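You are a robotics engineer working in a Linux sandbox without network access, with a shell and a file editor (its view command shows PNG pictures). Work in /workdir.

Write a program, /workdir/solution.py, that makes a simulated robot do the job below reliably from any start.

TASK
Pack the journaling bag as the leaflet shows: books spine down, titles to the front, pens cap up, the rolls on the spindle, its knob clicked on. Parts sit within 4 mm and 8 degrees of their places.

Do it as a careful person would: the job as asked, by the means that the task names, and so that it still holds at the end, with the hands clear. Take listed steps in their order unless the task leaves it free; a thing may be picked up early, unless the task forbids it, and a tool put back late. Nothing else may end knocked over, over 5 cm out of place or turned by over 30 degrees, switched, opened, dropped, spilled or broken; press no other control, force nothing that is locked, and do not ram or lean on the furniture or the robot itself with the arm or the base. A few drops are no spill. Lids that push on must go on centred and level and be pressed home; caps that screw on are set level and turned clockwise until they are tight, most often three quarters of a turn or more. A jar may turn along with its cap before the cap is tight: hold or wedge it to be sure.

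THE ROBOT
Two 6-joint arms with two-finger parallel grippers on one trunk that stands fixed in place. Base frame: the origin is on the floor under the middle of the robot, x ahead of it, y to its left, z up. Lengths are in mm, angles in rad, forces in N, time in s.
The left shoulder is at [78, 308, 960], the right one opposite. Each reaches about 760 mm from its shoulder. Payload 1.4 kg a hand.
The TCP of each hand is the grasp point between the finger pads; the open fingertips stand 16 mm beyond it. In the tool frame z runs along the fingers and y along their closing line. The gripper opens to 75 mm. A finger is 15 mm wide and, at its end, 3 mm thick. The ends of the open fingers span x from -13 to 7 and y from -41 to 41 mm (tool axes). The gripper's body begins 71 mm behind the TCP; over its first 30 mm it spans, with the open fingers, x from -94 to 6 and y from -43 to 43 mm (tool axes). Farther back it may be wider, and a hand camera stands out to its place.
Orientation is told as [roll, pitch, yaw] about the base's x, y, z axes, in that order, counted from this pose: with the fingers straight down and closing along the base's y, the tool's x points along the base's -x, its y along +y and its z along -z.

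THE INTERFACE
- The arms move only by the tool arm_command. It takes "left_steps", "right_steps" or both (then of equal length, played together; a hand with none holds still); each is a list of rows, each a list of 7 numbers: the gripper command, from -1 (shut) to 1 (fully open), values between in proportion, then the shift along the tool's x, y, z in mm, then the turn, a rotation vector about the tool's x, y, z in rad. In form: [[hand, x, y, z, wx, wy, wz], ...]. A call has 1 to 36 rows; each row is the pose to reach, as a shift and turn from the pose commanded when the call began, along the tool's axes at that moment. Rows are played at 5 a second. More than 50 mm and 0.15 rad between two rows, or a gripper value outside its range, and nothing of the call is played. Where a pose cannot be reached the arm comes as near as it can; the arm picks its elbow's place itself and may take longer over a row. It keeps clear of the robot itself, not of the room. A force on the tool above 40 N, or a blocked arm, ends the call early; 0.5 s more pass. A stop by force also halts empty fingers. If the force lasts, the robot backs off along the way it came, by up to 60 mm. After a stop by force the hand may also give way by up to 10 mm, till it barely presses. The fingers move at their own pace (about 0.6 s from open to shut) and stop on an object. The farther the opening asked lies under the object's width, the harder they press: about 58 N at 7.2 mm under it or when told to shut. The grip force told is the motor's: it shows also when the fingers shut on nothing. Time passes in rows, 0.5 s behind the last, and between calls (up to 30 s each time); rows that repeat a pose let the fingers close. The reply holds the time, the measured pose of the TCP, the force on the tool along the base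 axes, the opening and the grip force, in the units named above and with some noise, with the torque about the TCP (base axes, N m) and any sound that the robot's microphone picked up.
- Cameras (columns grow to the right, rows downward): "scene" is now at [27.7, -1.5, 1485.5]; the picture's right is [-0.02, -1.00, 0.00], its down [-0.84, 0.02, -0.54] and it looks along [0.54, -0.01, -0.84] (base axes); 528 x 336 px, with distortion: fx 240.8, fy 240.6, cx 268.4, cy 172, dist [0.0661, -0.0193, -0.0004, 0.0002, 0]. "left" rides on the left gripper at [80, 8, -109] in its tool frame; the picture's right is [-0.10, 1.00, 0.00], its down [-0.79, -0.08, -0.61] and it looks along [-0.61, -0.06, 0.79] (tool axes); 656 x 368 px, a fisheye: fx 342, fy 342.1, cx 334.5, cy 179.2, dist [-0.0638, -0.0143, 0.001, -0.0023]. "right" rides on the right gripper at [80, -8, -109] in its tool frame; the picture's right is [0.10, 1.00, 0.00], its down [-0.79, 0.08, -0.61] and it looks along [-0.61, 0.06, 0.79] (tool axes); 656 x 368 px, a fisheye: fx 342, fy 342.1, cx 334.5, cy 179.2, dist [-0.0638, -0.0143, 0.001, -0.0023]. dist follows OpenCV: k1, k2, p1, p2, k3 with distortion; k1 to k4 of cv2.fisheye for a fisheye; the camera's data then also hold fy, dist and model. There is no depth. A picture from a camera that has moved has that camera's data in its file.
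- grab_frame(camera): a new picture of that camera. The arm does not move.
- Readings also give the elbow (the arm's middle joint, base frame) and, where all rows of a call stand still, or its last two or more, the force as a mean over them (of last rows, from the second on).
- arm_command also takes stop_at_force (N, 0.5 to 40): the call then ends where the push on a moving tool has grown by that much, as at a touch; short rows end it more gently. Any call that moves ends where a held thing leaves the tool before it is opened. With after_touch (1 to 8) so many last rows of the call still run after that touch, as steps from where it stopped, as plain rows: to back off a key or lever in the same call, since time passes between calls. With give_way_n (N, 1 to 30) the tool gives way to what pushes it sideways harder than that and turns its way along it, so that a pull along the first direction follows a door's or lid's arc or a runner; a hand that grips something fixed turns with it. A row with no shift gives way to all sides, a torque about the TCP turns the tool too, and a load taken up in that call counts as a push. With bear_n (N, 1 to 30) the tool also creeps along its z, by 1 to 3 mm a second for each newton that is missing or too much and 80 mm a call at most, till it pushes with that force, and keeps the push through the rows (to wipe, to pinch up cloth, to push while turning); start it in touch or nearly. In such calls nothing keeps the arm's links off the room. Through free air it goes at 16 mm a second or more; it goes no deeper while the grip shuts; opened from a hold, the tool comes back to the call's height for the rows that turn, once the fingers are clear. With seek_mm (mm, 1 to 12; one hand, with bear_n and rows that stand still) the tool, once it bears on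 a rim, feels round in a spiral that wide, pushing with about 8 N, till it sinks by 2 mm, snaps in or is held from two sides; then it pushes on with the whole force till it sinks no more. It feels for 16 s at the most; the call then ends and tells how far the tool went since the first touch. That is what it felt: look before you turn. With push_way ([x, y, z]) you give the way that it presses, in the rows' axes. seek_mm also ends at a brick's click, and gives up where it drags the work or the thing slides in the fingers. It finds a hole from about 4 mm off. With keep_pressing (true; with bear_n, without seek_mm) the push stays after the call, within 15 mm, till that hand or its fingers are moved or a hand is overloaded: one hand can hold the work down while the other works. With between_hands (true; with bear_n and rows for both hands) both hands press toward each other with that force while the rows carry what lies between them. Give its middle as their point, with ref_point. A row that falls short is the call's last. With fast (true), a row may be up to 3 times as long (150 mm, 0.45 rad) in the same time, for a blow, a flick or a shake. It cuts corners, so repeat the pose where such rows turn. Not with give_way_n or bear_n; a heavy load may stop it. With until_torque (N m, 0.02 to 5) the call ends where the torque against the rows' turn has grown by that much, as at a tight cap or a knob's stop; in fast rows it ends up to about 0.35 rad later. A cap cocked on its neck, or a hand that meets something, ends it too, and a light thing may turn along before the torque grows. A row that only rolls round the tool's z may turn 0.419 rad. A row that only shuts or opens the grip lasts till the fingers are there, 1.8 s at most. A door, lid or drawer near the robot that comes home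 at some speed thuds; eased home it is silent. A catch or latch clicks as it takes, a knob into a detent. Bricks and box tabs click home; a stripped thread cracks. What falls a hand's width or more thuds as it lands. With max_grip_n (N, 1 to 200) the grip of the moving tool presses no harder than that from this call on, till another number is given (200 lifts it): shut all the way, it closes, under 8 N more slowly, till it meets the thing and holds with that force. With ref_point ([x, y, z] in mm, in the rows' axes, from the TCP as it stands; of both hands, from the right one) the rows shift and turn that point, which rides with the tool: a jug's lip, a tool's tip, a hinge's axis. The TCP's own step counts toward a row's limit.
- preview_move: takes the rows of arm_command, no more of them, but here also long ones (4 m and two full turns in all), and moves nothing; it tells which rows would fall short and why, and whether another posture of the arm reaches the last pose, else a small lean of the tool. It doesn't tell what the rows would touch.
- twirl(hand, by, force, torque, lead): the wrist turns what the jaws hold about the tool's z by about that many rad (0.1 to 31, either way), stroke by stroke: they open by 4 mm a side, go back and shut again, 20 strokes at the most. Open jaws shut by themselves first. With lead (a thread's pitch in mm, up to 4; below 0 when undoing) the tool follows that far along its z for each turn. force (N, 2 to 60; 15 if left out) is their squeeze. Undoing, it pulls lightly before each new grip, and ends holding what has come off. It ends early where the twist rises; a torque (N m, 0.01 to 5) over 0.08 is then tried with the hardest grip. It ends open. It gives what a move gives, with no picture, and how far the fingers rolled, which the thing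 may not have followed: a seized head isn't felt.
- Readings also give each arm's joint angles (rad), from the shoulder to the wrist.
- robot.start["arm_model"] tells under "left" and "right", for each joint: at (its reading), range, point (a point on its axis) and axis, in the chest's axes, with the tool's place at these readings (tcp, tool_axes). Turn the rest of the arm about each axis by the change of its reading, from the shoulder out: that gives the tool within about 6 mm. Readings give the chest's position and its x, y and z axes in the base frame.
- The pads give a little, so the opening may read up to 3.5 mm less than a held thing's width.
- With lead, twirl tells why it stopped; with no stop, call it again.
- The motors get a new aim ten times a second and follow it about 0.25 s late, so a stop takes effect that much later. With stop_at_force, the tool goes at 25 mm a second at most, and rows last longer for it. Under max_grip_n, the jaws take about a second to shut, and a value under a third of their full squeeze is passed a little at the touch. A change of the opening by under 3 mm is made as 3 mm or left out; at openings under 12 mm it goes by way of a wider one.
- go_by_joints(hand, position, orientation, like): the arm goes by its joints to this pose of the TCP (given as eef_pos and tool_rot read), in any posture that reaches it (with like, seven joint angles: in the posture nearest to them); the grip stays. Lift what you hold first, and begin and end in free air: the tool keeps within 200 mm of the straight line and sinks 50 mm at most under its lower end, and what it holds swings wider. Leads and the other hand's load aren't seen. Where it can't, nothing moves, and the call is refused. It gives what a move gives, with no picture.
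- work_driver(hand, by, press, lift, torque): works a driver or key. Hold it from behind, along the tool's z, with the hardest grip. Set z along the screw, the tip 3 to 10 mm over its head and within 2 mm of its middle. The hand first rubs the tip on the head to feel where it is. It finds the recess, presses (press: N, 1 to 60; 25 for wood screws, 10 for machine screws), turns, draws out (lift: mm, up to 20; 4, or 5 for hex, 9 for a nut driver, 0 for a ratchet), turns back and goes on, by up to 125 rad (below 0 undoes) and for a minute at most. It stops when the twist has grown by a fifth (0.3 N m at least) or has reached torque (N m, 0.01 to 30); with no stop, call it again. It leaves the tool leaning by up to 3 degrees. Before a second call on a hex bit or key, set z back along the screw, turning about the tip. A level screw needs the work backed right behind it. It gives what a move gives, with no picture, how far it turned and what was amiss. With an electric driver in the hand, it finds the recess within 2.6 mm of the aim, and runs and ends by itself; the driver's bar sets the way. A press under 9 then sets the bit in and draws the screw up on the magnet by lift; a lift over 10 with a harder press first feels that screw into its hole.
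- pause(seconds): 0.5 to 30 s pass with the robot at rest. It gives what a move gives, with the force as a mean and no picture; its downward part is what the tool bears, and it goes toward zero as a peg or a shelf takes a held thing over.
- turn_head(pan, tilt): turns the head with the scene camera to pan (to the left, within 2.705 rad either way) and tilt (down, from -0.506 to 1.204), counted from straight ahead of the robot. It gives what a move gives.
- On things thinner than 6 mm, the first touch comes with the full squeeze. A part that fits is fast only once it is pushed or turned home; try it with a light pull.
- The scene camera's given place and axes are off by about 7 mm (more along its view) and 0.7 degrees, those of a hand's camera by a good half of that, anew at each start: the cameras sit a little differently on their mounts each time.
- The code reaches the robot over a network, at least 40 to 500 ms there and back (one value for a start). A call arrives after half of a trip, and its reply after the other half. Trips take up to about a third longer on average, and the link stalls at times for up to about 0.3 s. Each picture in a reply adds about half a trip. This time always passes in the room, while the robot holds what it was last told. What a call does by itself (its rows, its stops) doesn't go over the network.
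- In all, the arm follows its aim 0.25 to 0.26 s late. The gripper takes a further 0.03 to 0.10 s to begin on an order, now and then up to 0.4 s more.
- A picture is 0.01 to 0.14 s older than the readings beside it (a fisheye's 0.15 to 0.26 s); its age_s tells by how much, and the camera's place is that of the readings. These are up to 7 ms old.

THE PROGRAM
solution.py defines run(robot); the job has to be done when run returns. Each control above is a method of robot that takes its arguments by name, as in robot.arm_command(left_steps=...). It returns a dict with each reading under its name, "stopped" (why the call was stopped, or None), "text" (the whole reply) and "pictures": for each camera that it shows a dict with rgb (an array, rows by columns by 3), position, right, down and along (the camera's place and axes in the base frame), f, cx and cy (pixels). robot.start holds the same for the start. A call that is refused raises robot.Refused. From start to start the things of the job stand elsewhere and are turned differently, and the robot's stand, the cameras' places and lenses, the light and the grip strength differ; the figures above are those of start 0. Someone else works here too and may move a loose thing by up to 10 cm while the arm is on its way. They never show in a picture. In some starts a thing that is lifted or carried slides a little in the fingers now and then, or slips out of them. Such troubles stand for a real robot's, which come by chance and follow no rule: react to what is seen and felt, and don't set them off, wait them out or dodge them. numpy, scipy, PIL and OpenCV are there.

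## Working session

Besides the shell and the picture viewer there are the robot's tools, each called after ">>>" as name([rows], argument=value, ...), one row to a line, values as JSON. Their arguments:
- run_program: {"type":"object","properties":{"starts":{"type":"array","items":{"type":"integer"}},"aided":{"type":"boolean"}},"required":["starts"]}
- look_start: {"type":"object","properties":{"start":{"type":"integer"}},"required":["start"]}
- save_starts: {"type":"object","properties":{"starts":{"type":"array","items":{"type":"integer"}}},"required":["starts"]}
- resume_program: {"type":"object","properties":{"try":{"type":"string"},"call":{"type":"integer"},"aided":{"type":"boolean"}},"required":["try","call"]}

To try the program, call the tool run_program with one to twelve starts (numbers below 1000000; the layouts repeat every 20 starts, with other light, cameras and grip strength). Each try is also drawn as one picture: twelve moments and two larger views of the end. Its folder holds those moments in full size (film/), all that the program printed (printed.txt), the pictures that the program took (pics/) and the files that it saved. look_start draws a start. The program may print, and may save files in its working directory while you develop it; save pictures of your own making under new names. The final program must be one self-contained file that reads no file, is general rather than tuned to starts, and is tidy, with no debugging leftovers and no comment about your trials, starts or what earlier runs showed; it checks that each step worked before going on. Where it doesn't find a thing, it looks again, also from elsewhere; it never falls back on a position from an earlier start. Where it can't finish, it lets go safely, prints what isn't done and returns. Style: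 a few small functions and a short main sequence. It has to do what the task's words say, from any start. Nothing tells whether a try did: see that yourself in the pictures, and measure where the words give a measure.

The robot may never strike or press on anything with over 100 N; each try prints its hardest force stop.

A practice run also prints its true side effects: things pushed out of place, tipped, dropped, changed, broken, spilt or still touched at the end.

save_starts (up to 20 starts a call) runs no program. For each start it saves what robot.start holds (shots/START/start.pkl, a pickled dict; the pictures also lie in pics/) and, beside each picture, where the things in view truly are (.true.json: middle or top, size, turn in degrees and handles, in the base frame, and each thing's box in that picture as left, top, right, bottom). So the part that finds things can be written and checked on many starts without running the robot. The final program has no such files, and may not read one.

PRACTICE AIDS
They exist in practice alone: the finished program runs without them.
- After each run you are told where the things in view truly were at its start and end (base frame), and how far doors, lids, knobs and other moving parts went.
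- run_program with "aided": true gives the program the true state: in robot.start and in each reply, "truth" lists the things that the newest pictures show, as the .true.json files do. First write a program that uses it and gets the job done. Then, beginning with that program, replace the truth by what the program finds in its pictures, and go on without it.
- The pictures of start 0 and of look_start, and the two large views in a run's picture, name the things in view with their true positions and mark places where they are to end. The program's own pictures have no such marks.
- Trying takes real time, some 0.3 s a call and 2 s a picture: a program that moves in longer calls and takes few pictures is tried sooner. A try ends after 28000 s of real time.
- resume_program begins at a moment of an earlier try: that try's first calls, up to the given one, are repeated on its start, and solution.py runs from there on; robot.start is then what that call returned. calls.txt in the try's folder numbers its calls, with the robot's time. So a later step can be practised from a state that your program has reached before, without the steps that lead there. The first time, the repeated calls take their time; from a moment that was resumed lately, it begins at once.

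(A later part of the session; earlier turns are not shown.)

```bash
cd /workdir; cat src/p9*.py
```

```text
# ---------------------------------------------------------------- planning a part's way

@dataclass
class Plan:
    """Which arm takes a part, with the tool's pose in the part's axes and the width gripped, and where to."""
    cost: float
    arm: Arm
    grip: np.ndarray
    width: float
    place: Place


def turned(pose, turns):
    return pose @ spin(2, np.arange(turns) * 2 * np.pi / turns)


def depth_of(part):
    """How deep a part stands in its hole."""
    if part.carrier is None:
        return 0
    return max({'bag': DECK_Z, 'rack': RACK_Z, 'block': BLOCK_Z}[part.carrier.name] - part.local[2, 3], 0)


def rate_picks(room, arm, part, pose, depth):
    return rate_holds(arm, grips_for(part.shape), turned(pose, places()[part.name].turns), room.obstacles(part), depth, 12)


def rate_puts(room, arm, part, place, grips):
    gaps = [gap for gap in (0, 5, 10, 16, 22) if gap <= place.depth / 2]
    poses = turned(room.things[place.carrier].pose @ place.pose, place.turns)
    return rate_holds(arm, grips, poses, room.obstacles(part), place.depth, 5, gaps)


def stations(room, part):
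    """Where a part can be set down on its way: where it came from, or on a free place on top of the rack."""
    if part.name in homes():
        return [homes()[part.name]]
    spots = [shift(x, y, RACK_Z) for x in (-60, 0, 60) for y in (-38.5, 0, 37.5)]
    balls = lambda spot: np.c_[apply(room.things['rack'].pose @ spot, [(0, 0, 30)]), 28]
    turns = places()[part.name].turns
    return [Place('rack', spot @ spin(2, np.pi / 2), 0, turns) for spot in spots if clearance(balls(spot), room.blocks(part)) > 0]


def plan_move(room, part, place):
    """The next move of a part: straight to its place, or to a station if that makes the way much easier."""
    grips = grips_for(part.shape)
    picks = {arm: rate_picks(room, arm, part, part.pose, depth_of(part)) for arm in room.arms}
    puts = {arm: rate_puts(room, arm, part, place, grips)[0] for arm in room.arms}

    def plan_for(arm, target, costs):
        costs = costs + grips.costs + picks[arm][0]
        best = costs.argmin()
        return Plan(costs[best], arm, inverse(part.pose) @ picks[arm][1][best] @ grips.poses[best], grips.widths[best], target)

    plans = [plan_for(arm, place, puts[arm]) for arm in room.arms]
    for station in stations(room, part) if min(plan.cost for plan in plans) > 7 and part.name not in homes() else ():
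        pose = room.things[station.carrier].pose @ station.pose
        onward = min([(grips.costs + rate_picks(room, arm, part, pose, 0)[0] + puts[arm]).min()
                      for arm in room.arms if puts[arm].min() < 30], default=np.inf)
        plans += [plan_for(arm, station, rate_puts(room, arm, part, station, grips)[0] + onward + 3)
                  for arm in room.arms if picks[arm][0].min() < 30]
    return min(plans, key=lambda plan: plan.cost)


# ---------------------------------------------------------------- taking a part

def confirm(room, arm, *things):
    """Look with a hand at what it holds and at some things, which have to be where they are thought to be."""
    missed = room.look(arm, *things, *filter(None, [arm.held])).missed
    for thing in things:
        if thing in missed:
            raise Mishap(f'the {thing.name} is not where it was', thing)


def slide(arm, pose, height, pace, touching=False):
    """Move the tool straight up or down to a height above a pose."""
    start = arm.true_pose(arm.meant)[2, 3] - pose[2, 3]
    heights = np.linspace(start, height, int(abs(height - start) / 8) + 2)
    arm.follow(column(arm, pose, heights[1:]), pace, touching)


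def pinched(arm, part):
    """A part's pose in the tool's axes once the fingers have centred it and set it square to themselves."""
    local = inverse(arm.pose) @ part.pose
    across = unit(local[1, :3] * (1, 1, 0))
    across = local[:3, :3] @ (across if part.shape.round else across.round())
    local = shift(z=PAD) @ pose_of(np.r_[0, 0, 0, np.cross(across, (0, 1, 0))]) @ shift(z=-PAD) @ local
    return shift(y=-local[1, 3]) @ local


def take(room, part, plan, just_found):
    """Grip a part and lift it clear of its hole."""
    arm, depth = plan.arm, depth_of(part)
    arm.asked = min(plan.width + 16, WIDE_OPEN)
    room.go(arm, part.pose @ plan.grip)
    if part not in room.look(arm, part).shown and not just_found:
        raise Mishap(f'the {part.name} is not where it was', part)
    for retreat in (12, 12, 0):
        slide(arm, part.pose @ plan.grip, 0, 14)
        room.look(arm, part)
        miss = apply(inverse(part.pose @ plan.grip) @ arm.pose, [(0, 0, PAD)])[0] - (0, 0, PAD)
        if (np.abs(miss) < (3, 4, 4)).all() or not retreat:
            break
        slide(arm, part.pose @ plan.grip, retreat, 14)
    local = pinched(arm, part)
    arm.set_grip(0, max_grip_n=20 if part.name in (*ROLLS, 'eraser') else 200)
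    if not max(1, plan.width - 6) < arm.opening < plan.width + 4:
        raise Mishap(f'the grip on the {part.name} has failed', part)
    part.rest = part.carrier, part.local
    part.put(local, adjoint(inverse(local)) * (0.8, 0.2, 0.8, 0.003, 0.012, 0.003), arm)
    arm.held, arm.gripped, arm.snapped = part, arm.opening, False
    slide(arm, arm.true_pose(arm.meant), depth + 15, 10)
    confirm(room, arm)


# ---------------------------------------------------------------- setting a part into its place

def entry_poses(mouth, way, tilt, stages):
    """A part's poses at its hole. Each stage gives the shift along `way` and across it, the height,
    and the share of the tilt, which leans the part toward `way`."""
    along, across, height, share = np.array(stages, float).T
    aside = np.outer(along, unit(way)) + np.outer(across, unit(way)[::-1] * (-1, 1))
    return mouth @ pose_of(np.c_[aside, height, np.outer(share, np.r_[(way * tilt)[::-1] * (-1, 1), 0])])


def choose_tilt(room, arm, mouth):
    """The way to lean a part, how far about each axis, and how far to draw its foot back, so that
    one edge of the foot leads into the hole. The knob has the hole itself, and leans the other way."""
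    part, obstacles, options = arm.held, [room.clutter, *room.blocks()], []
    foot = np.ptp(part.shape.skin[part.shape.skin[:, 2] < 1, :2], axis=0)
    most = np.full(2, -0.14) if part.name == 'knob' else np.minimum(0.14, 2.8 / foot)
    shares = (0,) if part.name in ROLLS else (1, 0.7, 0.45, 0)
    for angle, share in itertools.product(np.arange(1, 9, 1 if part.shape.round else 2) * np.pi / 4, shares):
        way, tilt, back = np.sqrt(2) * np.array([np.cos(angle), np.sin(angle)]), share * most, 3 * share ** 0.6
        joints = arm.joints_for(entry_poses(mouth, way, tilt, [(-back, 0, 8, 1), (back, 0, 0, 1.1)]) @ inverse(part.local))
        balls = arm_balls(arm, joints, arm.opening, part)
        room_left = clearance(balls[:, balls[1, :, 2] > mouth[2, 3] + 12], obstacles).min()
        cost = np.exp((2 - room_left) / 2) + np.exp(-arm.leeway(joints).min() / 0.05) - 2 * share
        options.append((cost + RANDOM.uniform(0, 0.2), way, tilt, back))
    return min(options, key=lambda option: option[0])[1:]


class Insertion:
    """A held part on its way into a place."""

    def __init__(self, room, arm, place):
        self.room, self.arm, self.part, self.carrier = room, arm, arm.held, room.things[place.carrier]
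        held = Grips(inverse(self.part.local)[None], np.array([arm.opening]), np.zeros(1))
        (self.cost,), (pose,), (self.gap,) = rate_puts(room, arm, self.part, place, held)
        self.seat, self.depth = inverse(self.carrier.pose) @ pose, place.depth

    @property
    def mouth(self):
        return self.carrier.pose @ self.seat @ shift(z=self.depth)

    @property
    def tool(self):
        """The tool's pose with the part's foot in the hole's mouth."""
        return self.mouth @ inverse(self.part.local)

    @property
    def offset(self):
        return (inverse(self.mouth) @ self.part.pose)[:3, 3]

    def move(self, way, tilt, stages, pace, touching=True):
        """Go through some stages of entry; the last number of each tells how hard the foot is to bear down."""
        stages, foot = np.array(stages, float), self.part.local[:3, 3]
        joints, _ = reach_for(self.arm, entry_poses(self.mouth, way, tilt, stages[:, :4]) @ inverse(self.part.local), foot, LEANS)
        self.arm.follow(self.arm.bearing(joints, foot, stages[:, 4]), pace, touching)

    def enter(self):
        """Set the part's foot on the hole, draw it across until it drops in, and right the part. Tells whether it went in."""
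        way, tilt, back = choose_tilt(self.room, self.arm, self.mouth)
        self.move(way, tilt, [(0, 0, np.clip(self.offset[2], 12, 30), 0, 0), (-back, 0, 9, 1, 0)], 7, touching=False)
        confirm(self.room, self.arm, self.carrier)
        self.move(way, tilt, [(-back, 0, 3, 1, 0), (-back, 0, -2, 1, 0), (-back, 0, -2, 1, 5)], 3)
        if not back:
            confirm(self.room, self.arm, self.carrier)
            way = -self.offset[:2]
        pull = 5 + np.linalg.norm(self.part.local[:3, 3]) / 20 + RANDOM.uniform(-2, 4)
        if back or self.offset[2] > -3:
            self.move(way, tilt, [(pull, across, -2, 1, 6) for across in (0, 5, -5, 0)] + [(0.4 * pull, 0, -5, 0, 6)], 5)
        self.move(way, tilt, [(0, 0, -9, 0, 5)], 5)
        return self.offset[2] < -min(5, self.depth / 4)

    def sink(self):
        """Push the part down as far as the hand can go with it. Tells whether it got there."""
        for extra in (0 if self.gap else 5, 12, 20):
            slide(self.arm, self.tool, self.gap - self.depth - extra, 6, touching=True)
            if self.offset[2] < self.gap - self.depth + 4:
                return True
        return False

    def click(self):
        """Press the part on ever harder. Tells whether it was heard to snap on, or else holds against a light pull."""
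        with contextlib.suppress(Mishap):
            for extra in range(25, 130, 12):
                if not self.arm.snapped and self.arm.force[2] < 30:
                    slide(self.arm, self.tool, -self.depth - extra, 5, touching=True)
        slide(self.arm, self.tool, -self.depth - 4, 10, touching=True)
        if self.arm.snapped:
            return True
        seated = self.offset[2]
        slide(self.arm, self.tool, seated + 12, 4, touching=True)
        fast = self.offset[2] < seated + 4
        slide(self.arm, self.tool, seated - 2, 4, touching=True)
        return fast

    def carry_out(self):
        self.room.go(self.arm, self.tool)
        confirm(self.room, self.arm, self.carrier)
        for _ in range(6):
            if (not self.depth or self.enter()) and (self.click() if self.part.name == 'knob' and self.depth else self.sink()):
                return
            slide(self.arm, self.tool, 12, 7, touching=True)
            self.part.loosen(0.3 * self.room.doubt(self.part))
        raise Mishap(f'the {self.part.name} does not go in', self.carrier)


def release(room, arm):
    """Open the fingers as wide as there is room for, and lift them clear."""
    part, openings = arm.held, arm.opening + np.array([20, 14, 10, 7])
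    roomy = [clearance(arm_balls(arm, arm.joints, opening), room.obstacles(part)[1:]) > 2 for opening in openings[:-1]]
    arm.set_grip(openings[np.argmax(roomy + [True])])
    arm.unload()
    slide(arm, arm.true_pose(arm.meant), 50, 12)


def put(room, arm, place):
    """Set the held part into a place, let go of it and see how it stands."""
    insertion = Insertion(room, arm, place)
    insertion.carry_out()
    part, carrier = insertion.part, insertion.carrier
    room.stand(part, carrier, insertion.seat)
    release(room, arm)
    confirm(room, arm, carrier, part)


def is_packed(part):
    place = places()[part.name]
    if not part.found or part.carrier is None or part.carrier.name != place.carrier:
        return False
    error = inverse(place.pose) @ part.local
    return np.linalg.norm(apply(error, [part.shape.centre])[0] - part.shape.centre) < 3.5 and error[2, 2] > np.cos(np.radians(7))


# ---------------------------------------------------------------- the job

TRIES = 10


def recover(room, mishap):
    """Get the hands clear after a mishap, and give up the place of the thing that is in doubt."""
    print(f'Trying again: {mishap}.')
    for arm in room.arms:
        if arm.has_dropped:
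            room.lose(arm.held)
            arm.unload()
    if mishap.thing:
        room.lose(mishap.thing)
    for arm in room.arms:
        if not arm.parked:
            if not arm.held and not arm.asked:
                arm.set_grip(arm.opening + 12)
            with contextlib.suppress(Mishap):
                slide(arm, arm.pose, 80, 12, touching=True)


def best_station(room, part):
    return min(stations(room, part), key=lambda station: Insertion(room, part.carrier, station).cost)


def pack(room, part):
    """Bring a part to its place in the bag, by way of a station if need be. Tells whether it is there."""
    targets = iter(())
    for _ in range(TRIES):
        try:
            just_found = not part.found
            room.find_again(part)
            if is_packed(part):
                return True
            if part.carrier not in room.arms:
                plan = plan_move(room, part, places()[part.name])
                targets = iter([plan.place] * 2)
                take(room, part, plan, just_found)
            put(room, part.carrier, next(targets, None) or best_station(room, part))
        except Mishap as mishap:
            recover(room, mishap)
    return is_packed(part)


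def run(robot):
    room = Room(robot)
    room.survey()
    for name in places():
        if not pack(room, room.things[name]):
            print(f'Not done: {name}')
            break
    for arm in room.arms:
        room.park(arm)
```

```bash
cd /workdir; cat src/p6*.py
```

```text
# ---------------------------------------------------------------- driving an arm

JOINT_RANGE = np.array([[-2.5, -1.45, 0.45, -1.41, 0.1, -1.98], [2.9, 2.0, 2.9, 1.41, 3.04, 1.98]])
FRICTION = np.array([4, 15, 9, 7, 6, 6]) / 1000     # how far each joint trails its command
SAG = np.array([10, 20, 15, 30, 30, 15]) / 1000      # the most that it hangs back beyond that
STIFFNESS = np.array([80, 80, 80, 10, 10, 10])       # N m per rad
WIDE_OPEN = 75.0
PAD = 8.0           # the middle of the finger pads lies this far beyond the TCP


class Mishap(Exception):
    """A step did not go as it should; `thing` is the one whose place is in doubt since."""

    def __init__(self, message, thing=None):
        super().__init__(message)
        self.thing = thing


class Missed(Mishap):
    """A thing is not where it was thought to be."""

    def __init__(self, thing):
        super().__init__(f'the {thing.name} is not where it was', thing)


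def way_along(poses):
    """The way gone along a row of poses; a turn counts as at the end of a long lever."""
    steps = step_of(inverse(poses[:-1]) @ poses[1:])
    return np.r_[0, np.cumsum(np.maximum(np.linalg.norm(steps[:, :3], axis=1), 330 * np.linalg.norm(steps[:, 3:], axis=1)))]


class Arm(ArmModel):
    """An arm with its gripper and camera. The joint angles last commanded, `aim`, lead those
    that are meant by the `trail` of friction and by the `sag` that is left."""

    def __init__(self, robot, belief, name):
        super().__init__(belief, 1 if name == 'right' else -1)
        self.robot, self.name, self.parked = robot, name, False
        self.held, self.gripped, self.snapped = None, 0.0, False
        self.note(robot.start)
        self.mount = inverse(forward(self.side, self.joints)) @ given_pose(robot.start['pictures'][name])
        self.camera = Node(belief, self.mount, [2, 2, 4, 0.005, 0.005, 0.005], self)
        self.asked = WIDE_OPEN
        self.relax()
        robot.go_by_joints(hand=name, position=robot.start[name + '_eef_pos'], orientation=robot.start[name + '_tool_rot'],
                           like=robot.start[name + '_joint angles'])       # makes the command known

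    @property
    def shape(self):
        return gripper_shape(self.side, round(self.opening, 1))

    @property
    def meant(self):
        return self.aim - self.trail - self.sag

    @property
    def range(self):
        """The joints' range as they read it; the wrist's stop lies where it truly is."""
        return JOINT_RANGE - np.eye(6)[3] * max(self.errors[3], -0.04)

    @property
    def has_dropped(self):
        return self.held is not None and (self.opening < 0.6 * self.gripped or 'left the tool' in (self.reply['stopped'] or ''))

    def leeway(self, joints):
        return np.minimum(joints - self.range[0], self.range[1] - joints).min(-1)

    def relax(self):
        self.aim, self.trail, self.sag = self.joints, np.zeros(6), np.zeros(6)

    def unload(self):
        self.held.shape = self.held.free_shape
        self.held, self.trail, self.sag = None, self.aim - self.joints, np.zeros(6)

    def note(self, reply):
        reading = shift(*reply[self.name + '_eef_pos'])
        reading[:3, :3] = Rotation.from_euler('xyz', reply[self.name + '_tool_rot']).as_matrix()
        self.read(reading @ DOWN)
        self.reply, self.opening = reply, reply[self.name + '_gripper_width']
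        self.force = np.array(reply[self.name + '_force'])
        self.snapped |= any(sound in str(reply.get('heard')) for sound in ('snap', 'click'))

    def play(self, path, **options):
        """Command joint angles row by row. Tells whether all were played."""
        for rows in np.array_split(path, (len(path) + 35) // 36):
            steps = step_of(inverse(forward(self.side, self.aim)) @ forward(self.side, rows))
            steps = np.c_[np.full(len(rows), self.asked / WIDE_OPEN * 2 - 1), steps]
            self.note(self.robot.arm_command(**{self.name + '_steps': steps.tolist()}, **options))
            self.aim = rows[-1]
            if self.reply['stopped']:
                self.relax()
                return False
        return True

    def paced(self, path, pace):
        """Rows along a path of joint angles, `pace` apart, that start and end gently."""
        path = np.vstack([self.meant, path])
        way = way_along(forward(self.side, path)) + 1e-6 * np.arange(len(path))
        count = int(way[-1] / pace) + 3
        speed = np.minimum(np.minimum(np.arange(count), np.arange(count)[::-1]) + 1, 3)
        return np.stack([np.interp(np.cumsum(speed) / speed.sum() * way[-1], way, joint) for joint in path.T], 1)

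    def follow(self, path, pace=32.0, touching=False, drive=0.0):
        """Go along a path of joint angles, with each joint led by as much as it trails, the way it moves or
        is driven. Unless the tool is to touch something, it has to get there, and what it falls short by is learnt."""
        rows, leads = self.paced(np.clip(path, *self.range), pace), []
        for move in np.diff(np.vstack([self.meant, rows]), axis=0):
            self.trail = np.clip(self.trail + 3 * move + drive, -FRICTION, FRICTION)
            leads.append(self.trail + self.sag)
        rows = rows + leads
        played = self.play(np.vstack([rows, rows[-1]]))
        if self.has_dropped:
            raise Mishap(f'the {self.held.name} has slipped out')
        if not played:
            raise Mishap(f'the {self.name} arm was stopped')
        if not touching:
            if np.linalg.norm((forward(self.side, self.meant) - forward(self.side, self.joints))[:3, 3]) > (32 if self.held else 22):
                raise Mishap(f'the {self.name} arm is held up')
            lag = self.aim - self.joints
            self.trail = np.where(np.abs(self.trail) < FRICTION, np.clip(lag - self.sag, -FRICTION, FRICTION), self.trail)
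            self.sag = np.clip(self.sag + 0.75 * (lag - self.trail - self.sag), -SAG, SAG)
            self.trail = lag - self.sag

    def give(self, joints, point, forces):
        """How far the command has to lead the joints for a point of the tool to push with some forces."""
        spots = apply(forward(self.side, joints[:, None] + 1e-3 * np.eye(7, 6, -1)), [point])[..., 0, :]
        return dot(spots[:, 1:] - spots[:, :1], forces[:, None]) / STIFFNESS

    def set_grip(self, opening, **options):
        self.asked = float(np.clip(opening, 0, WIDE_OPEN))
        self.play(np.tile(self.aim, (3, 1)), **options)

    def photo(self):
        picture = self.robot.grab_frame(camera=self.name)['pictures'][self.name]
        self.read(given_pose(picture) @ inverse(self.mount))
        return picture
```

```bash
cd /workdir; cat src/p1*.py src/p2*.py src/p3*.py
```

```text
"""Pack the journaling bag as its leaflet shows.

Every thing is a small model of convex solids. The models' outlines are fitted to the camera
pictures, and one Kalman filter keeps the places of the things together with the errors of the
arms and cameras. Each part is looked at, gripped, measured in the hand, set into its place and
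looked at again. Lengths are in mm, angles in rad; poses are 4 x 4 matrices.
"""
import contextlib
import functools
import itertools
from dataclasses import dataclass

import cv2
import numpy as np
from scipy import ndimage
from scipy.linalg import eigvalsh
from scipy.spatial import ConvexHull
from scipy.spatial.transform import Rotation

TABLE_Z = 750.0
DOWN = np.diag([-1.0, 1.0, -1.0, 1.0])      # the tool's axes with the fingers straight down
inverse = np.linalg.inv


# ---------------------------------------------------------------- poses and kinematics

def shift(x=0.0, y=0.0, z=0.0):
    x, y, z = np.broadcast_arrays(x, y, z)
    pose = np.tile(np.eye(4), x.shape + (1, 1))
    pose[..., :3, 3] = np.stack([x, y, z], -1)
    return pose


def spin(axis, angle):
    """The turn about the x (0), y (1) or z (2) axis."""
    angle = np.asarray(angle, float)
    pose = np.tile(np.eye(4), angle.shape + (1, 1))
    i, j = (axis + 1) % 3, (axis + 2) % 3
    pose[..., i, i] = pose[..., j, j] = np.cos(angle)
    pose[..., j, i], pose[..., i, j] = np.sin(angle), -np.sin(angle)
    return pose


def pose_of(step):
    """The pose for a shift and a rotation vector, six numbers."""
    step = np.asarray(step, float)
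    pose = shift(step[..., 0], step[..., 1], step[..., 2])
    pose[..., :3, :3] = Rotation.from_rotvec(step[..., 3:]).as_matrix()
    return pose


def step_of(pose):
    return np.concatenate([pose[..., :3, 3], Rotation.from_matrix(pose[..., :3, :3]).as_rotvec()], -1)


def apply(pose, points):
    return np.asarray(points, float) @ np.swapaxes(pose[..., :3, :3], -1, -2) + pose[..., None, :3, 3]


def skew(v):
    return np.cross(np.eye(3), np.asarray(v)[..., None, :])


def adjoint(pose):
    """Carries a small step in the pose's own frame over into the frame it is given in."""
    turn = pose[:3, :3]
    return np.block([[turn, skew(pose[:3, 3]) @ turn], [np.zeros((3, 3)), turn]])


def unit(v):
    return v / (np.linalg.norm(v, axis=-1, keepdims=True) + 1e-12)


def heading(pose):
    return np.arctan2(pose[..., 1, 0], pose[..., 0, 0])


def on_table(x, y, yaw):
    return shift(x, y, TABLE_Z) @ spin(2, yaw)


SHOULDER, UPPER_ARM, FOREARM, WRIST = 20.0, 264.0, (245.0, 60.0), 74.0
WRIST_IN_TOOL = np.array([-44.0, 0.0, -166.3])


def arm_base(side):
    return shift(60.0, -300.0 * side, 960.0)


def link_frames(side, q):
    """Shoulder, elbow, wrist and tool frames for six joint angles; side is 1 for the right arm."""
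    q = np.moveaxis(np.asarray(q, float), -1, 0)
    shoulder = arm_base(side) @ spin(2, side * q[0]) @ shift(SHOULDER) @ spin(1, q[1])
    elbow = shoulder @ shift(z=UPPER_ARM) @ spin(1, q[2] - np.pi / 2)
    wrist = elbow @ shift(FOREARM[0], 0, FOREARM[1]) @ spin(1, q[3] - np.pi / 2)
    tool = (wrist @ shift(z=-WRIST) @ spin(0, side * (np.pi / 2 - q[4])) @ spin(2, -side * q[5])
            @ DOWN @ shift(*-WRIST_IN_TOOL))
    return shoulder, elbow, wrist, tool


def forward(side, q):
    return link_frames(side, q)[-1]


def backward(side, tool):
    """The joint angles, elbow up, for a tool pose; the elbow is straight where it is out of reach."""
    tool = inverse(arm_base(side)) @ tool
    wrist = apply(tool, [WRIST_IN_TOOL])[..., 0, :]
    azimuth = np.arctan2(wrist[..., 1], wrist[..., 0])
    turn = spin(2, -azimuth) @ tool @ DOWN
    pitch = np.arctan2(turn[..., 0, 2], turn[..., 2, 2])
    out = np.hypot(wrist[..., 0], wrist[..., 1]) - SHOULDER + WRIST * np.sin(pitch)
    up = wrist[..., 2] + WRIST * np.cos(pitch)
    fore = np.hypot(*FOREARM)
    bend = np.arccos(np.clip((out ** 2 + up ** 2 - UPPER_ARM ** 2 - fore ** 2) / (2 * UPPER_ARM * fore), -1, 1))
    shoulder = np.arctan2(out, up) - np.arctan2(fore * np.sin(bend), UPPER_ARM + fore * np.cos(bend))
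    elbow = bend + np.arctan2(FOREARM[1], FOREARM[0])
    return np.stack([side * azimuth, shoulder, elbow, pitch - shoulder - elbow + np.pi,
                     np.pi / 2 + side * np.arcsin(np.clip(turn[..., 1, 2], -1, 1)),
                     -side * np.arctan2(turn[..., 1, 0], turn[..., 1, 1])], -1)


# ---------------------------------------------------------------- solids and shapes

FAR = 3000.0


def box(length, width, low, high, x=0.0, y=0.0):
    return np.array(list(itertools.product((x - length / 2, x + length / 2), (y - width / 2, y + width / 2),
                                           (low, high))))


def drum(diameter, low, high, x=0.0, y=0.0):
    angle = np.linspace(0, 2 * np.pi, 24, endpoint=False)
    ring = np.c_[np.cos(angle), np.sin(angle)] * diameter * 0.503 + (x, y)
    return np.vstack([np.c_[ring, np.full(24, z)] for z in (low, high)])


def hull(*corner_sets):
    return np.vstack(corner_sets)


class Solid:
    """A convex body of one colour, less the convex holes that are cut out of it."""

    def __init__(self, corners, colour, *holes):
        self.colour, self.holes = np.array(colour, float), holes
        body = ConvexHull(corners)
        self.corners, self.triangles = body.points[body.vertices], body.points[body.simplices]
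        self.low, self.high, self.round = corners.min(0), corners.max(0), len(self.corners) > 24
        self.centre = (self.low + self.high) / 2
        self.radius = np.linalg.norm(corners - self.centre, axis=1).max()
        self.planes, face = np.unique(body.equations.round(5) + 0.0, axis=0, return_inverse=True)
        face = face.ravel()
        i, k = np.nonzero(face[:, None] < face[body.neighbors])
        start, end = self.triangles[i, (k + 1) % 3], self.triangles[i, (k + 2) % 3]
        counts = np.ceil(np.linalg.norm(end - start, axis=1) / 1.5).astype(int)
        edge = np.repeat(np.arange(len(i)), counts)
        share = np.concatenate([(np.arange(n) + 0.5) / n for n in counts])[:, None]
        run = (end - start)[edge]
        sides = self.planes[face[i], :3], self.planes[face[body.neighbors[i, k]], :3]
        # Each row: a point on an edge, the piece of edge it stands for, the normals of the two faces.
        self.edges = np.stack([start[edge] + share * run, run / counts[edge, None], sides[0][edge], sides[1][edge]], 1)

    def span(self, eye, rays):
        """Where rays enter and leave the body, and the normals of the faces there."""
        slope = rays @ self.planes[:, :3].T + 1e-12
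        reach = -(self.planes @ np.append(eye, 1)) / slope
        enter, leave = np.where(slope < 0, reach, 0), np.where(slope > 0, reach, np.inf)
        return enter.max(1), leave.min(1), self.planes[enter.argmax(1), :3], self.planes[leave.argmin(1), :3]

    def cast(self, eye, rays):
        """Distance, colour and normal of what the rays hit."""
        depth, leave, normal, _ = self.span(eye, rays)
        colour = np.tile(self.colour, (len(rays), 1))
        for hole in self.holes:
            near = np.flatnonzero(toward(hole, eye, rays))
            first, last, _, wall = hole.span(eye, rays[near])
            inside = (first <= depth[near]) & (depth[near] < last)
            near = near[inside]
            depth[near], colour[near], normal[near] = last[inside], hole.colour, -wall[inside]
        return np.where(depth < leave, depth, np.inf), colour, normal

    def moved(self, pose):
        return Solid(apply(pose, self.corners), self.colour, *[hole.moved(pose) for hole in self.holes])

    def outside(self, points):
        """How far points lie outside the body; less than zero within it."""
        return (points @ self.planes[:, :3].T + self.planes[:, 3]).max(1)

    def skin(self, gap):
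        """Points all over the surface, about `gap` apart."""
        points = []
        for a, b, c in self.triangles:
            n = int(np.linalg.norm([a - b, b - c, c - a], axis=1).max() / gap * 1.5) + 1
            i, j = np.triu_indices(n + 1)
            points.append(a + np.outer(i, b - a) / n + np.outer(n - j, c - a) / n)
        points = np.vstack(points)
        points = points[np.unique((points / gap).round(), axis=0, return_index=True)[1]]
        for hole in self.holes:
            points = points[hole.outside(points) > 0]
        return points


def toward(body, eye, rays):
    """Which rays pass through the sphere round a solid or shape."""
    offset = body.centre - eye
    room = offset @ offset - body.radius ** 2
    return rays @ offset > (np.sqrt(room) if room > 0 else -np.inf)


class Shape:
    """A set of solids in one frame."""

    def __init__(self, *solids):
        self.solids = solids
        corners = np.vstack([solid.corners for solid in solids])
        self.low, self.high, self.round = corners.min(0), corners.max(0), all(solid.round for solid in solids)
        self.centre = (self.low + self.high) / 2
        self.radius = np.linalg.norm(corners - self.centre, axis=1).max()
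        mouths = [hole.edges[hole.edges[:, 0, 2] > hole.corners[:, 2].max() - 1e-3] for solid in solids for hole in solid.holes]
        self.edges = np.vstack([solid.edges for solid in solids] + mouths)
        self.mouth = np.arange(len(self.edges)) >= len(self.edges) - sum(map(len, mouths))

    def moved(self, pose):
        return Shape(*[solid.moved(pose) for solid in self.solids])

    def skin(self):
        return np.vstack([solid.skin(2.5) for solid in self.solids])

    def contours(self, eye):
        """The edges that may show from a place: the solids' outlines and the mouths of their holes."""
        facing = np.einsum('nij,nj->ni', self.edges[:, 2:], eye - self.edges[:, 0]) > 0
        return self.edges[(facing[:, 0] != facing[:, 1]) | self.mouth, :2]


def cast(scene, eye, rays):
    """Distance and colour of what rays hit first: the table, or one of the scene's shapes at their poses."""
    depth = np.minimum((TABLE_Z - 2 - eye[2]) / np.minimum(rays[:, 2], -1e-6), FAR)
    colour = np.tile(TABLE_COLOUR, (len(rays), 1))
    for shape, pose in scene:
        own_eye, own_rays = (eye - pose[:3, 3]) @ pose[:3, :3], rays @ pose[:3, :3]
        passing = np.flatnonzero(toward(shape, own_eye, own_rays))
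        for solid in shape.solids if len(passing) else ():
            near = passing[toward(solid, own_eye, own_rays[passing])]
            if len(near):
                distance, paint, normal = solid.cast(own_eye, own_rays[near])
                hit = distance < depth[near]
                light = 0.58 + 0.42 * np.maximum(normal[hit] @ pose[2, :3], 0)
                depth[near[hit]], colour[near[hit]] = distance[hit], paint[hit] * light[:, None]
    return depth, colour


# ---------------------------------------------------------------- what the things look like

TABLE_COLOUR = np.array([98.0, 78.0, 67.0])
WHITE, CREAM, WOOD, LEATHER = (238, 234, 230), (228, 218, 200), (160, 118, 76), (142, 118, 94)
FELT, CANVAS, SHADE, STEEL = (98, 102, 96), (210, 202, 192), (42, 42, 40), (76, 78, 84)
DECK_Z, RIM_Z, RACK_Z, BLOCK_Z = 55.0, 83.3, 28.0, 36.0      # heights; the deck is the top of the bag's insert
SPINDLE = (85.0, 32.0)
# Cuts through a finger: z, x of its far edge, y of its inner and outer face.
FINGER = [(16, -6, 0.3, 3.3), (-9, -25, 0.3, 7.4), (-50, -64, 3.6, 24), (-63, -64, 4.6, 24)]

# name: length, thickness, height, colour, y of its slot in the bag, y of its slot in the rack
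BOOKS = {'ticket album': (125, 10, 80, (140, 105, 165), -0.8, -57), 'pocket diary': (140, 12, 92, (205, 115, 65), 16.7, -19),
         'sketchbook': (148, 14, 105, (45, 120, 120), 36.0, 19), 'travel journal': (160, 16, 120, (100, 75, 65), 57.3, 57)}
ROLLS = {'teal roll': (60, 125, 128), 'cream roll': (204, 196, 178), 'black roll': (62, 60, 61)}
# name: colour, place in the block; in the bag they stand in this order from the left
PENS = {'red pen': ((185, 62, 58), (0, 23)), 'orange pen': ((198, 112, 50), (-52, 69)), 'green pen': ((85, 145, 88), (52, -23)),
        'blue pen': ((58, 92, 168), (0, 69)), 'purple pen': ((118, 77, 155), (52, 23))}
# The bag's holes. name: x, y, depth, and the diameter or the length and width
HOLES = {**{name: (-45, book[4], 40, book[0] + 3, book[1] + 2) for name, book in BOOKS.items()},
         'eraser': (-99.8, -53.8, 22, 24, 13.8), 'correction roller': (-40, -53.8, 22, 31.8, 17.8),
         'peg stamp': (22, -53.8, 22, 19.7, 19.7), 'ink pad': (85.8, -53.8, 18, 37.8, 18.7),
         'paste stick': (101.8, -20.9, 35, 21.3), 'ruler': (52, -27.9, 45, 27.5, 5.1),
         **{name: (-110 + 30 * i, -27.9, 45, 13.5) for i, name in enumerate(PENS)}}

# The leaflet's board and foot, from their left front corner: pose, size and colour
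LEAFLET = [(shift(z=1) @ spin(0, -np.pi / 6), (424, 3, 305), (300, 300, 288)), (np.eye(4), (424, 195, 2), (175, 172, 161))]


def leaflet_shape():
    return Shape(*[Solid(apply(pose, box(x, y, 0, z, x / 2, y / 2)), colour) for pose, (x, y, z), colour in LEAFLET])


def bag_shape():
    holes = [Solid((drum if len(size) == 1 else box)(*size, DECK_Z - depth, DECK_Z + 0.01, x, y), SHADE)
             for x, y, depth, *size in HOLES.values()]
    rim = [apply(shift(x, y, RIM_Z) @ spin(axis, np.pi / 2), drum(5.2, -half, half))
           for x, y, axis, half in ((0, -72.5, 1, 132), (0, 72.5, 1, 132), (-132.5, 0, 0, 72), (132.5, 0, 0, 72))]
    return Shape(Solid(box(266, 146.4, 0, RIM_Z), CANVAS, Solid(box(261.2, 141, 3, RIM_Z + 0.01), CANVAS)),
                 Solid(box(261.2, 141, 3, DECK_Z), FELT, *holes), *[Solid(rod, LEATHER) for rod in rim],
                 Solid(hull(drum(27.6, DECK_Z, 98.3, *SPINDLE), drum(22.5, 98.3, 101, *SPINDLE)), (210, 165, 118)),
                 Solid(hull(drum(7.8, 101, 109.5, *SPINDLE), drum(5.5, 109.5, 111, *SPINDLE)), (210, 165, 118)),
                 Solid(box(44, 0.6, 40, 66, 0, -73.5), (125, 62, 32)))


def rack_shape():
    slots = [Solid(box(length + 4, width + 3, 6, RACK_Z + 0.01, 0, y), (50, 38, 25)) for length, width, _, _, _, y in BOOKS.values()]
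    return Shape(Solid(box(180, 150, 0, RACK_Z), WOOD, *slots))


def block_shape():
    pockets = [drum(14.7, 6, BLOCK_Z + 0.01, *at) for _, at in PENS.values()] + [drum(22.3, 18, BLOCK_Z + 0.01, 0, -23)]
    pockets += [box(length, width, 18, BLOCK_Z + 0.01, x, y) for length, width, x, y in (
        (28, 6, -52, 23), (24, 14, -52, -69), (32, 18, -52, -23), (20, 20, 0, -69), (38, 19, 52, -69))]
    return Shape(Solid(box(160, 175, 0, BLOCK_Z), WOOD, *[Solid(pocket, (70, 55, 40)) for pocket in pockets]))


def book_shape(length, width, height, colour):
    covers = [Solid(box(length, 1, 0, height, 0, side * (width - 1.6) / 2), colour) for side in (-1, 1)]
    pages = [Solid(box(length - 4.5, width - 2.6, low, high), CREAM) for low, high in ((2, height - 3.3), (height - 3.3, height - 3))]
    return Shape(*covers, *pages, Solid(box(length, width - 2.6, 0, 2), colour),
                 Solid(box(length + 0.4, width, height - 16, height - 11), (55, 52, 50)),
                 Solid(box(22, 0.3, height * 0.2, height * 0.76, -length * 0.22, 0.3 - width / 2), CREAM))


def roll_shape(colour):
    core = colour if sum(colour) > 400 else (190, 182, 170)
    return Shape(Solid(drum(41.2, 0, 14.7), colour, Solid(drum(33, -0.01, 14.71), core)),
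                 Solid(drum(33, 0, 14.7), core, Solid(drum(30, -0.01, 14.71), (170, 162, 156))))


def pen_shape(colour):
    return Shape(Solid(drum(12, 0, 88), WHITE), Solid(drum(12.2, 61, 67), colour),
                 Solid(hull(drum(12.7, 88, 133), drum(9.5, 133, 135)), colour))


@functools.cache
def lit_knob_shape():
    """The knob as it looks from afar, where no hand shades it."""
    return Shape(Solid(drum(37, 0, 3.4), (103, 83, 71)), Solid(drum(15.6, 3.4, 20.5), (115, 89, 72)),
                 Solid(hull(drum(15.6, 20.5, 20.6), drum(13.6, 21.9, 22)), (142, 113, 97)))


@functools.lru_cache(maxsize=8)
def gripper_shape(side, opening):
    """The fingers and the palm in the tool's axes; side is 1 for the right hand."""
    solids = [Solid(box(100, 100, -101, -70, -44), STEEL), Solid(box(86, 59, -70, -63, -37, -side * (opening / 2 - 5.5)), STEEL)]
    for way in (-1, 1):
        cuts = [[(x, way * (y + opening / 2), z) for x in (6, far) for y in faces] for z, far, *faces in FINGER]
        solids += [Solid(hull(lower, upper), STEEL) for lower, upper in zip(cuts, cuts[1:])]
    return Shape(*solids)


def part_shapes():
    shapes = {name: book_shape(*book[:4]) for name, book in BOOKS.items()}
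    shapes.update({name: roll_shape(colour) for name, colour in ROLLS.items()})
    shapes.update({name: pen_shape(colour) for name, (colour, _) in PENS.items()})
    return shapes | {
        'knob': Shape(Solid(drum(36.2, 0, 3.2), (100, 80, 68)), Solid(drum(36.2, 3.2, 3.5), (84, 70, 62)),
                      Solid(hull(drum(16.7, 3.5, 10), drum(16.2, 19.5, 19.6), drum(13.8, 20.7, 20.8)), (92, 74, 64))),
        'paste stick': Shape(Solid(drum(20, 0, 12.4), WHITE), Solid(drum(19.2, 12.4, 60.2), (88, 128, 66)),
                             Solid(hull(drum(19.7, 60.2, 84), drum(18, 84, 85)), WHITE)),
        'eraser': Shape(Solid(box(21.6, 11.6, 0, 42), (58, 78, 130)), Solid(box(20.4, 10.8, 42, 60), WHITE)),
        'correction roller': Shape(Solid(box(29, 15, 0, 51), (185, 145, 40)),
                                   Solid(hull(box(25, 11.5, 51, 52), box(8, 11.5, 71, 72)), WHITE)),
        'peg stamp': Shape(Solid(box(18, 18, 0, 59.5), (175, 135, 95)), Solid(box(18, 18, 59.5, 60), (230, 195, 155)),
                           Solid(drum(12, 60, 60.6), (165, 85, 65))),
        'ink pad': Shape(Solid(box(35.4, 16.4, 0, 54), (180, 56, 50)), Solid(box(26, 16.8, 23, 46), WHITE)),
        'ruler': Shape(Solid(box(25.6, 3.6, 0, 150), (255, 245, 200)))}


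@dataclass
class Place:
    """Where a part goes in a carrier, how deep it goes in there, and in how many turns it looks the same."""
    carrier: str
    pose: np.ndarray
    depth: float
    turns: int


@functools.cache
def places():
    """The parts' places, in the order of the leaflet's steps."""
    alike = dict.fromkeys([*PENS, 'paste stick'], 24) | {'correction roller': 2, 'ink pad': 2, 'peg stamp': 4}
    sunk = [(name, Place('bag', shift(x, y, DECK_Z - depth), depth, alike.get(name, 1))) for name, (x, y, depth, *_) in HOLES.items()]
    stacked = [(name, Place('bag', shift(*SPINDLE, DECK_Z + 15 * i), 45 - 15 * i, 24)) for i, name in enumerate(ROLLS)]
    return dict(sunk[:len(BOOKS)] + stacked + [('knob', Place('bag', shift(*SPINDLE, 101), 10, 24))] + sunk[len(BOOKS):])


@functools.cache
def homes():
    """Where the parts that come in the rack or the block stand in it."""
    spots = {name: ('rack', 0, book[5], RACK_Z, 22) for name, book in BOOKS.items()}
    spots |= {name: ('block', *at, BLOCK_Z, 30) for name, (_, at) in PENS.items()}
    spots |= {'ruler': ('block', -52, 23, BLOCK_Z, 30), 'paste stick': ('block', 0, -23, BLOCK_Z, 18),
              'eraser': ('block', -52, -69, BLOCK_Z, 18)}
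    return {name: Place(carrier, shift(x, y, top - depth), depth, places()[name].turns)
            for name, (carrier, x, y, top, depth) in spots.items()}
```

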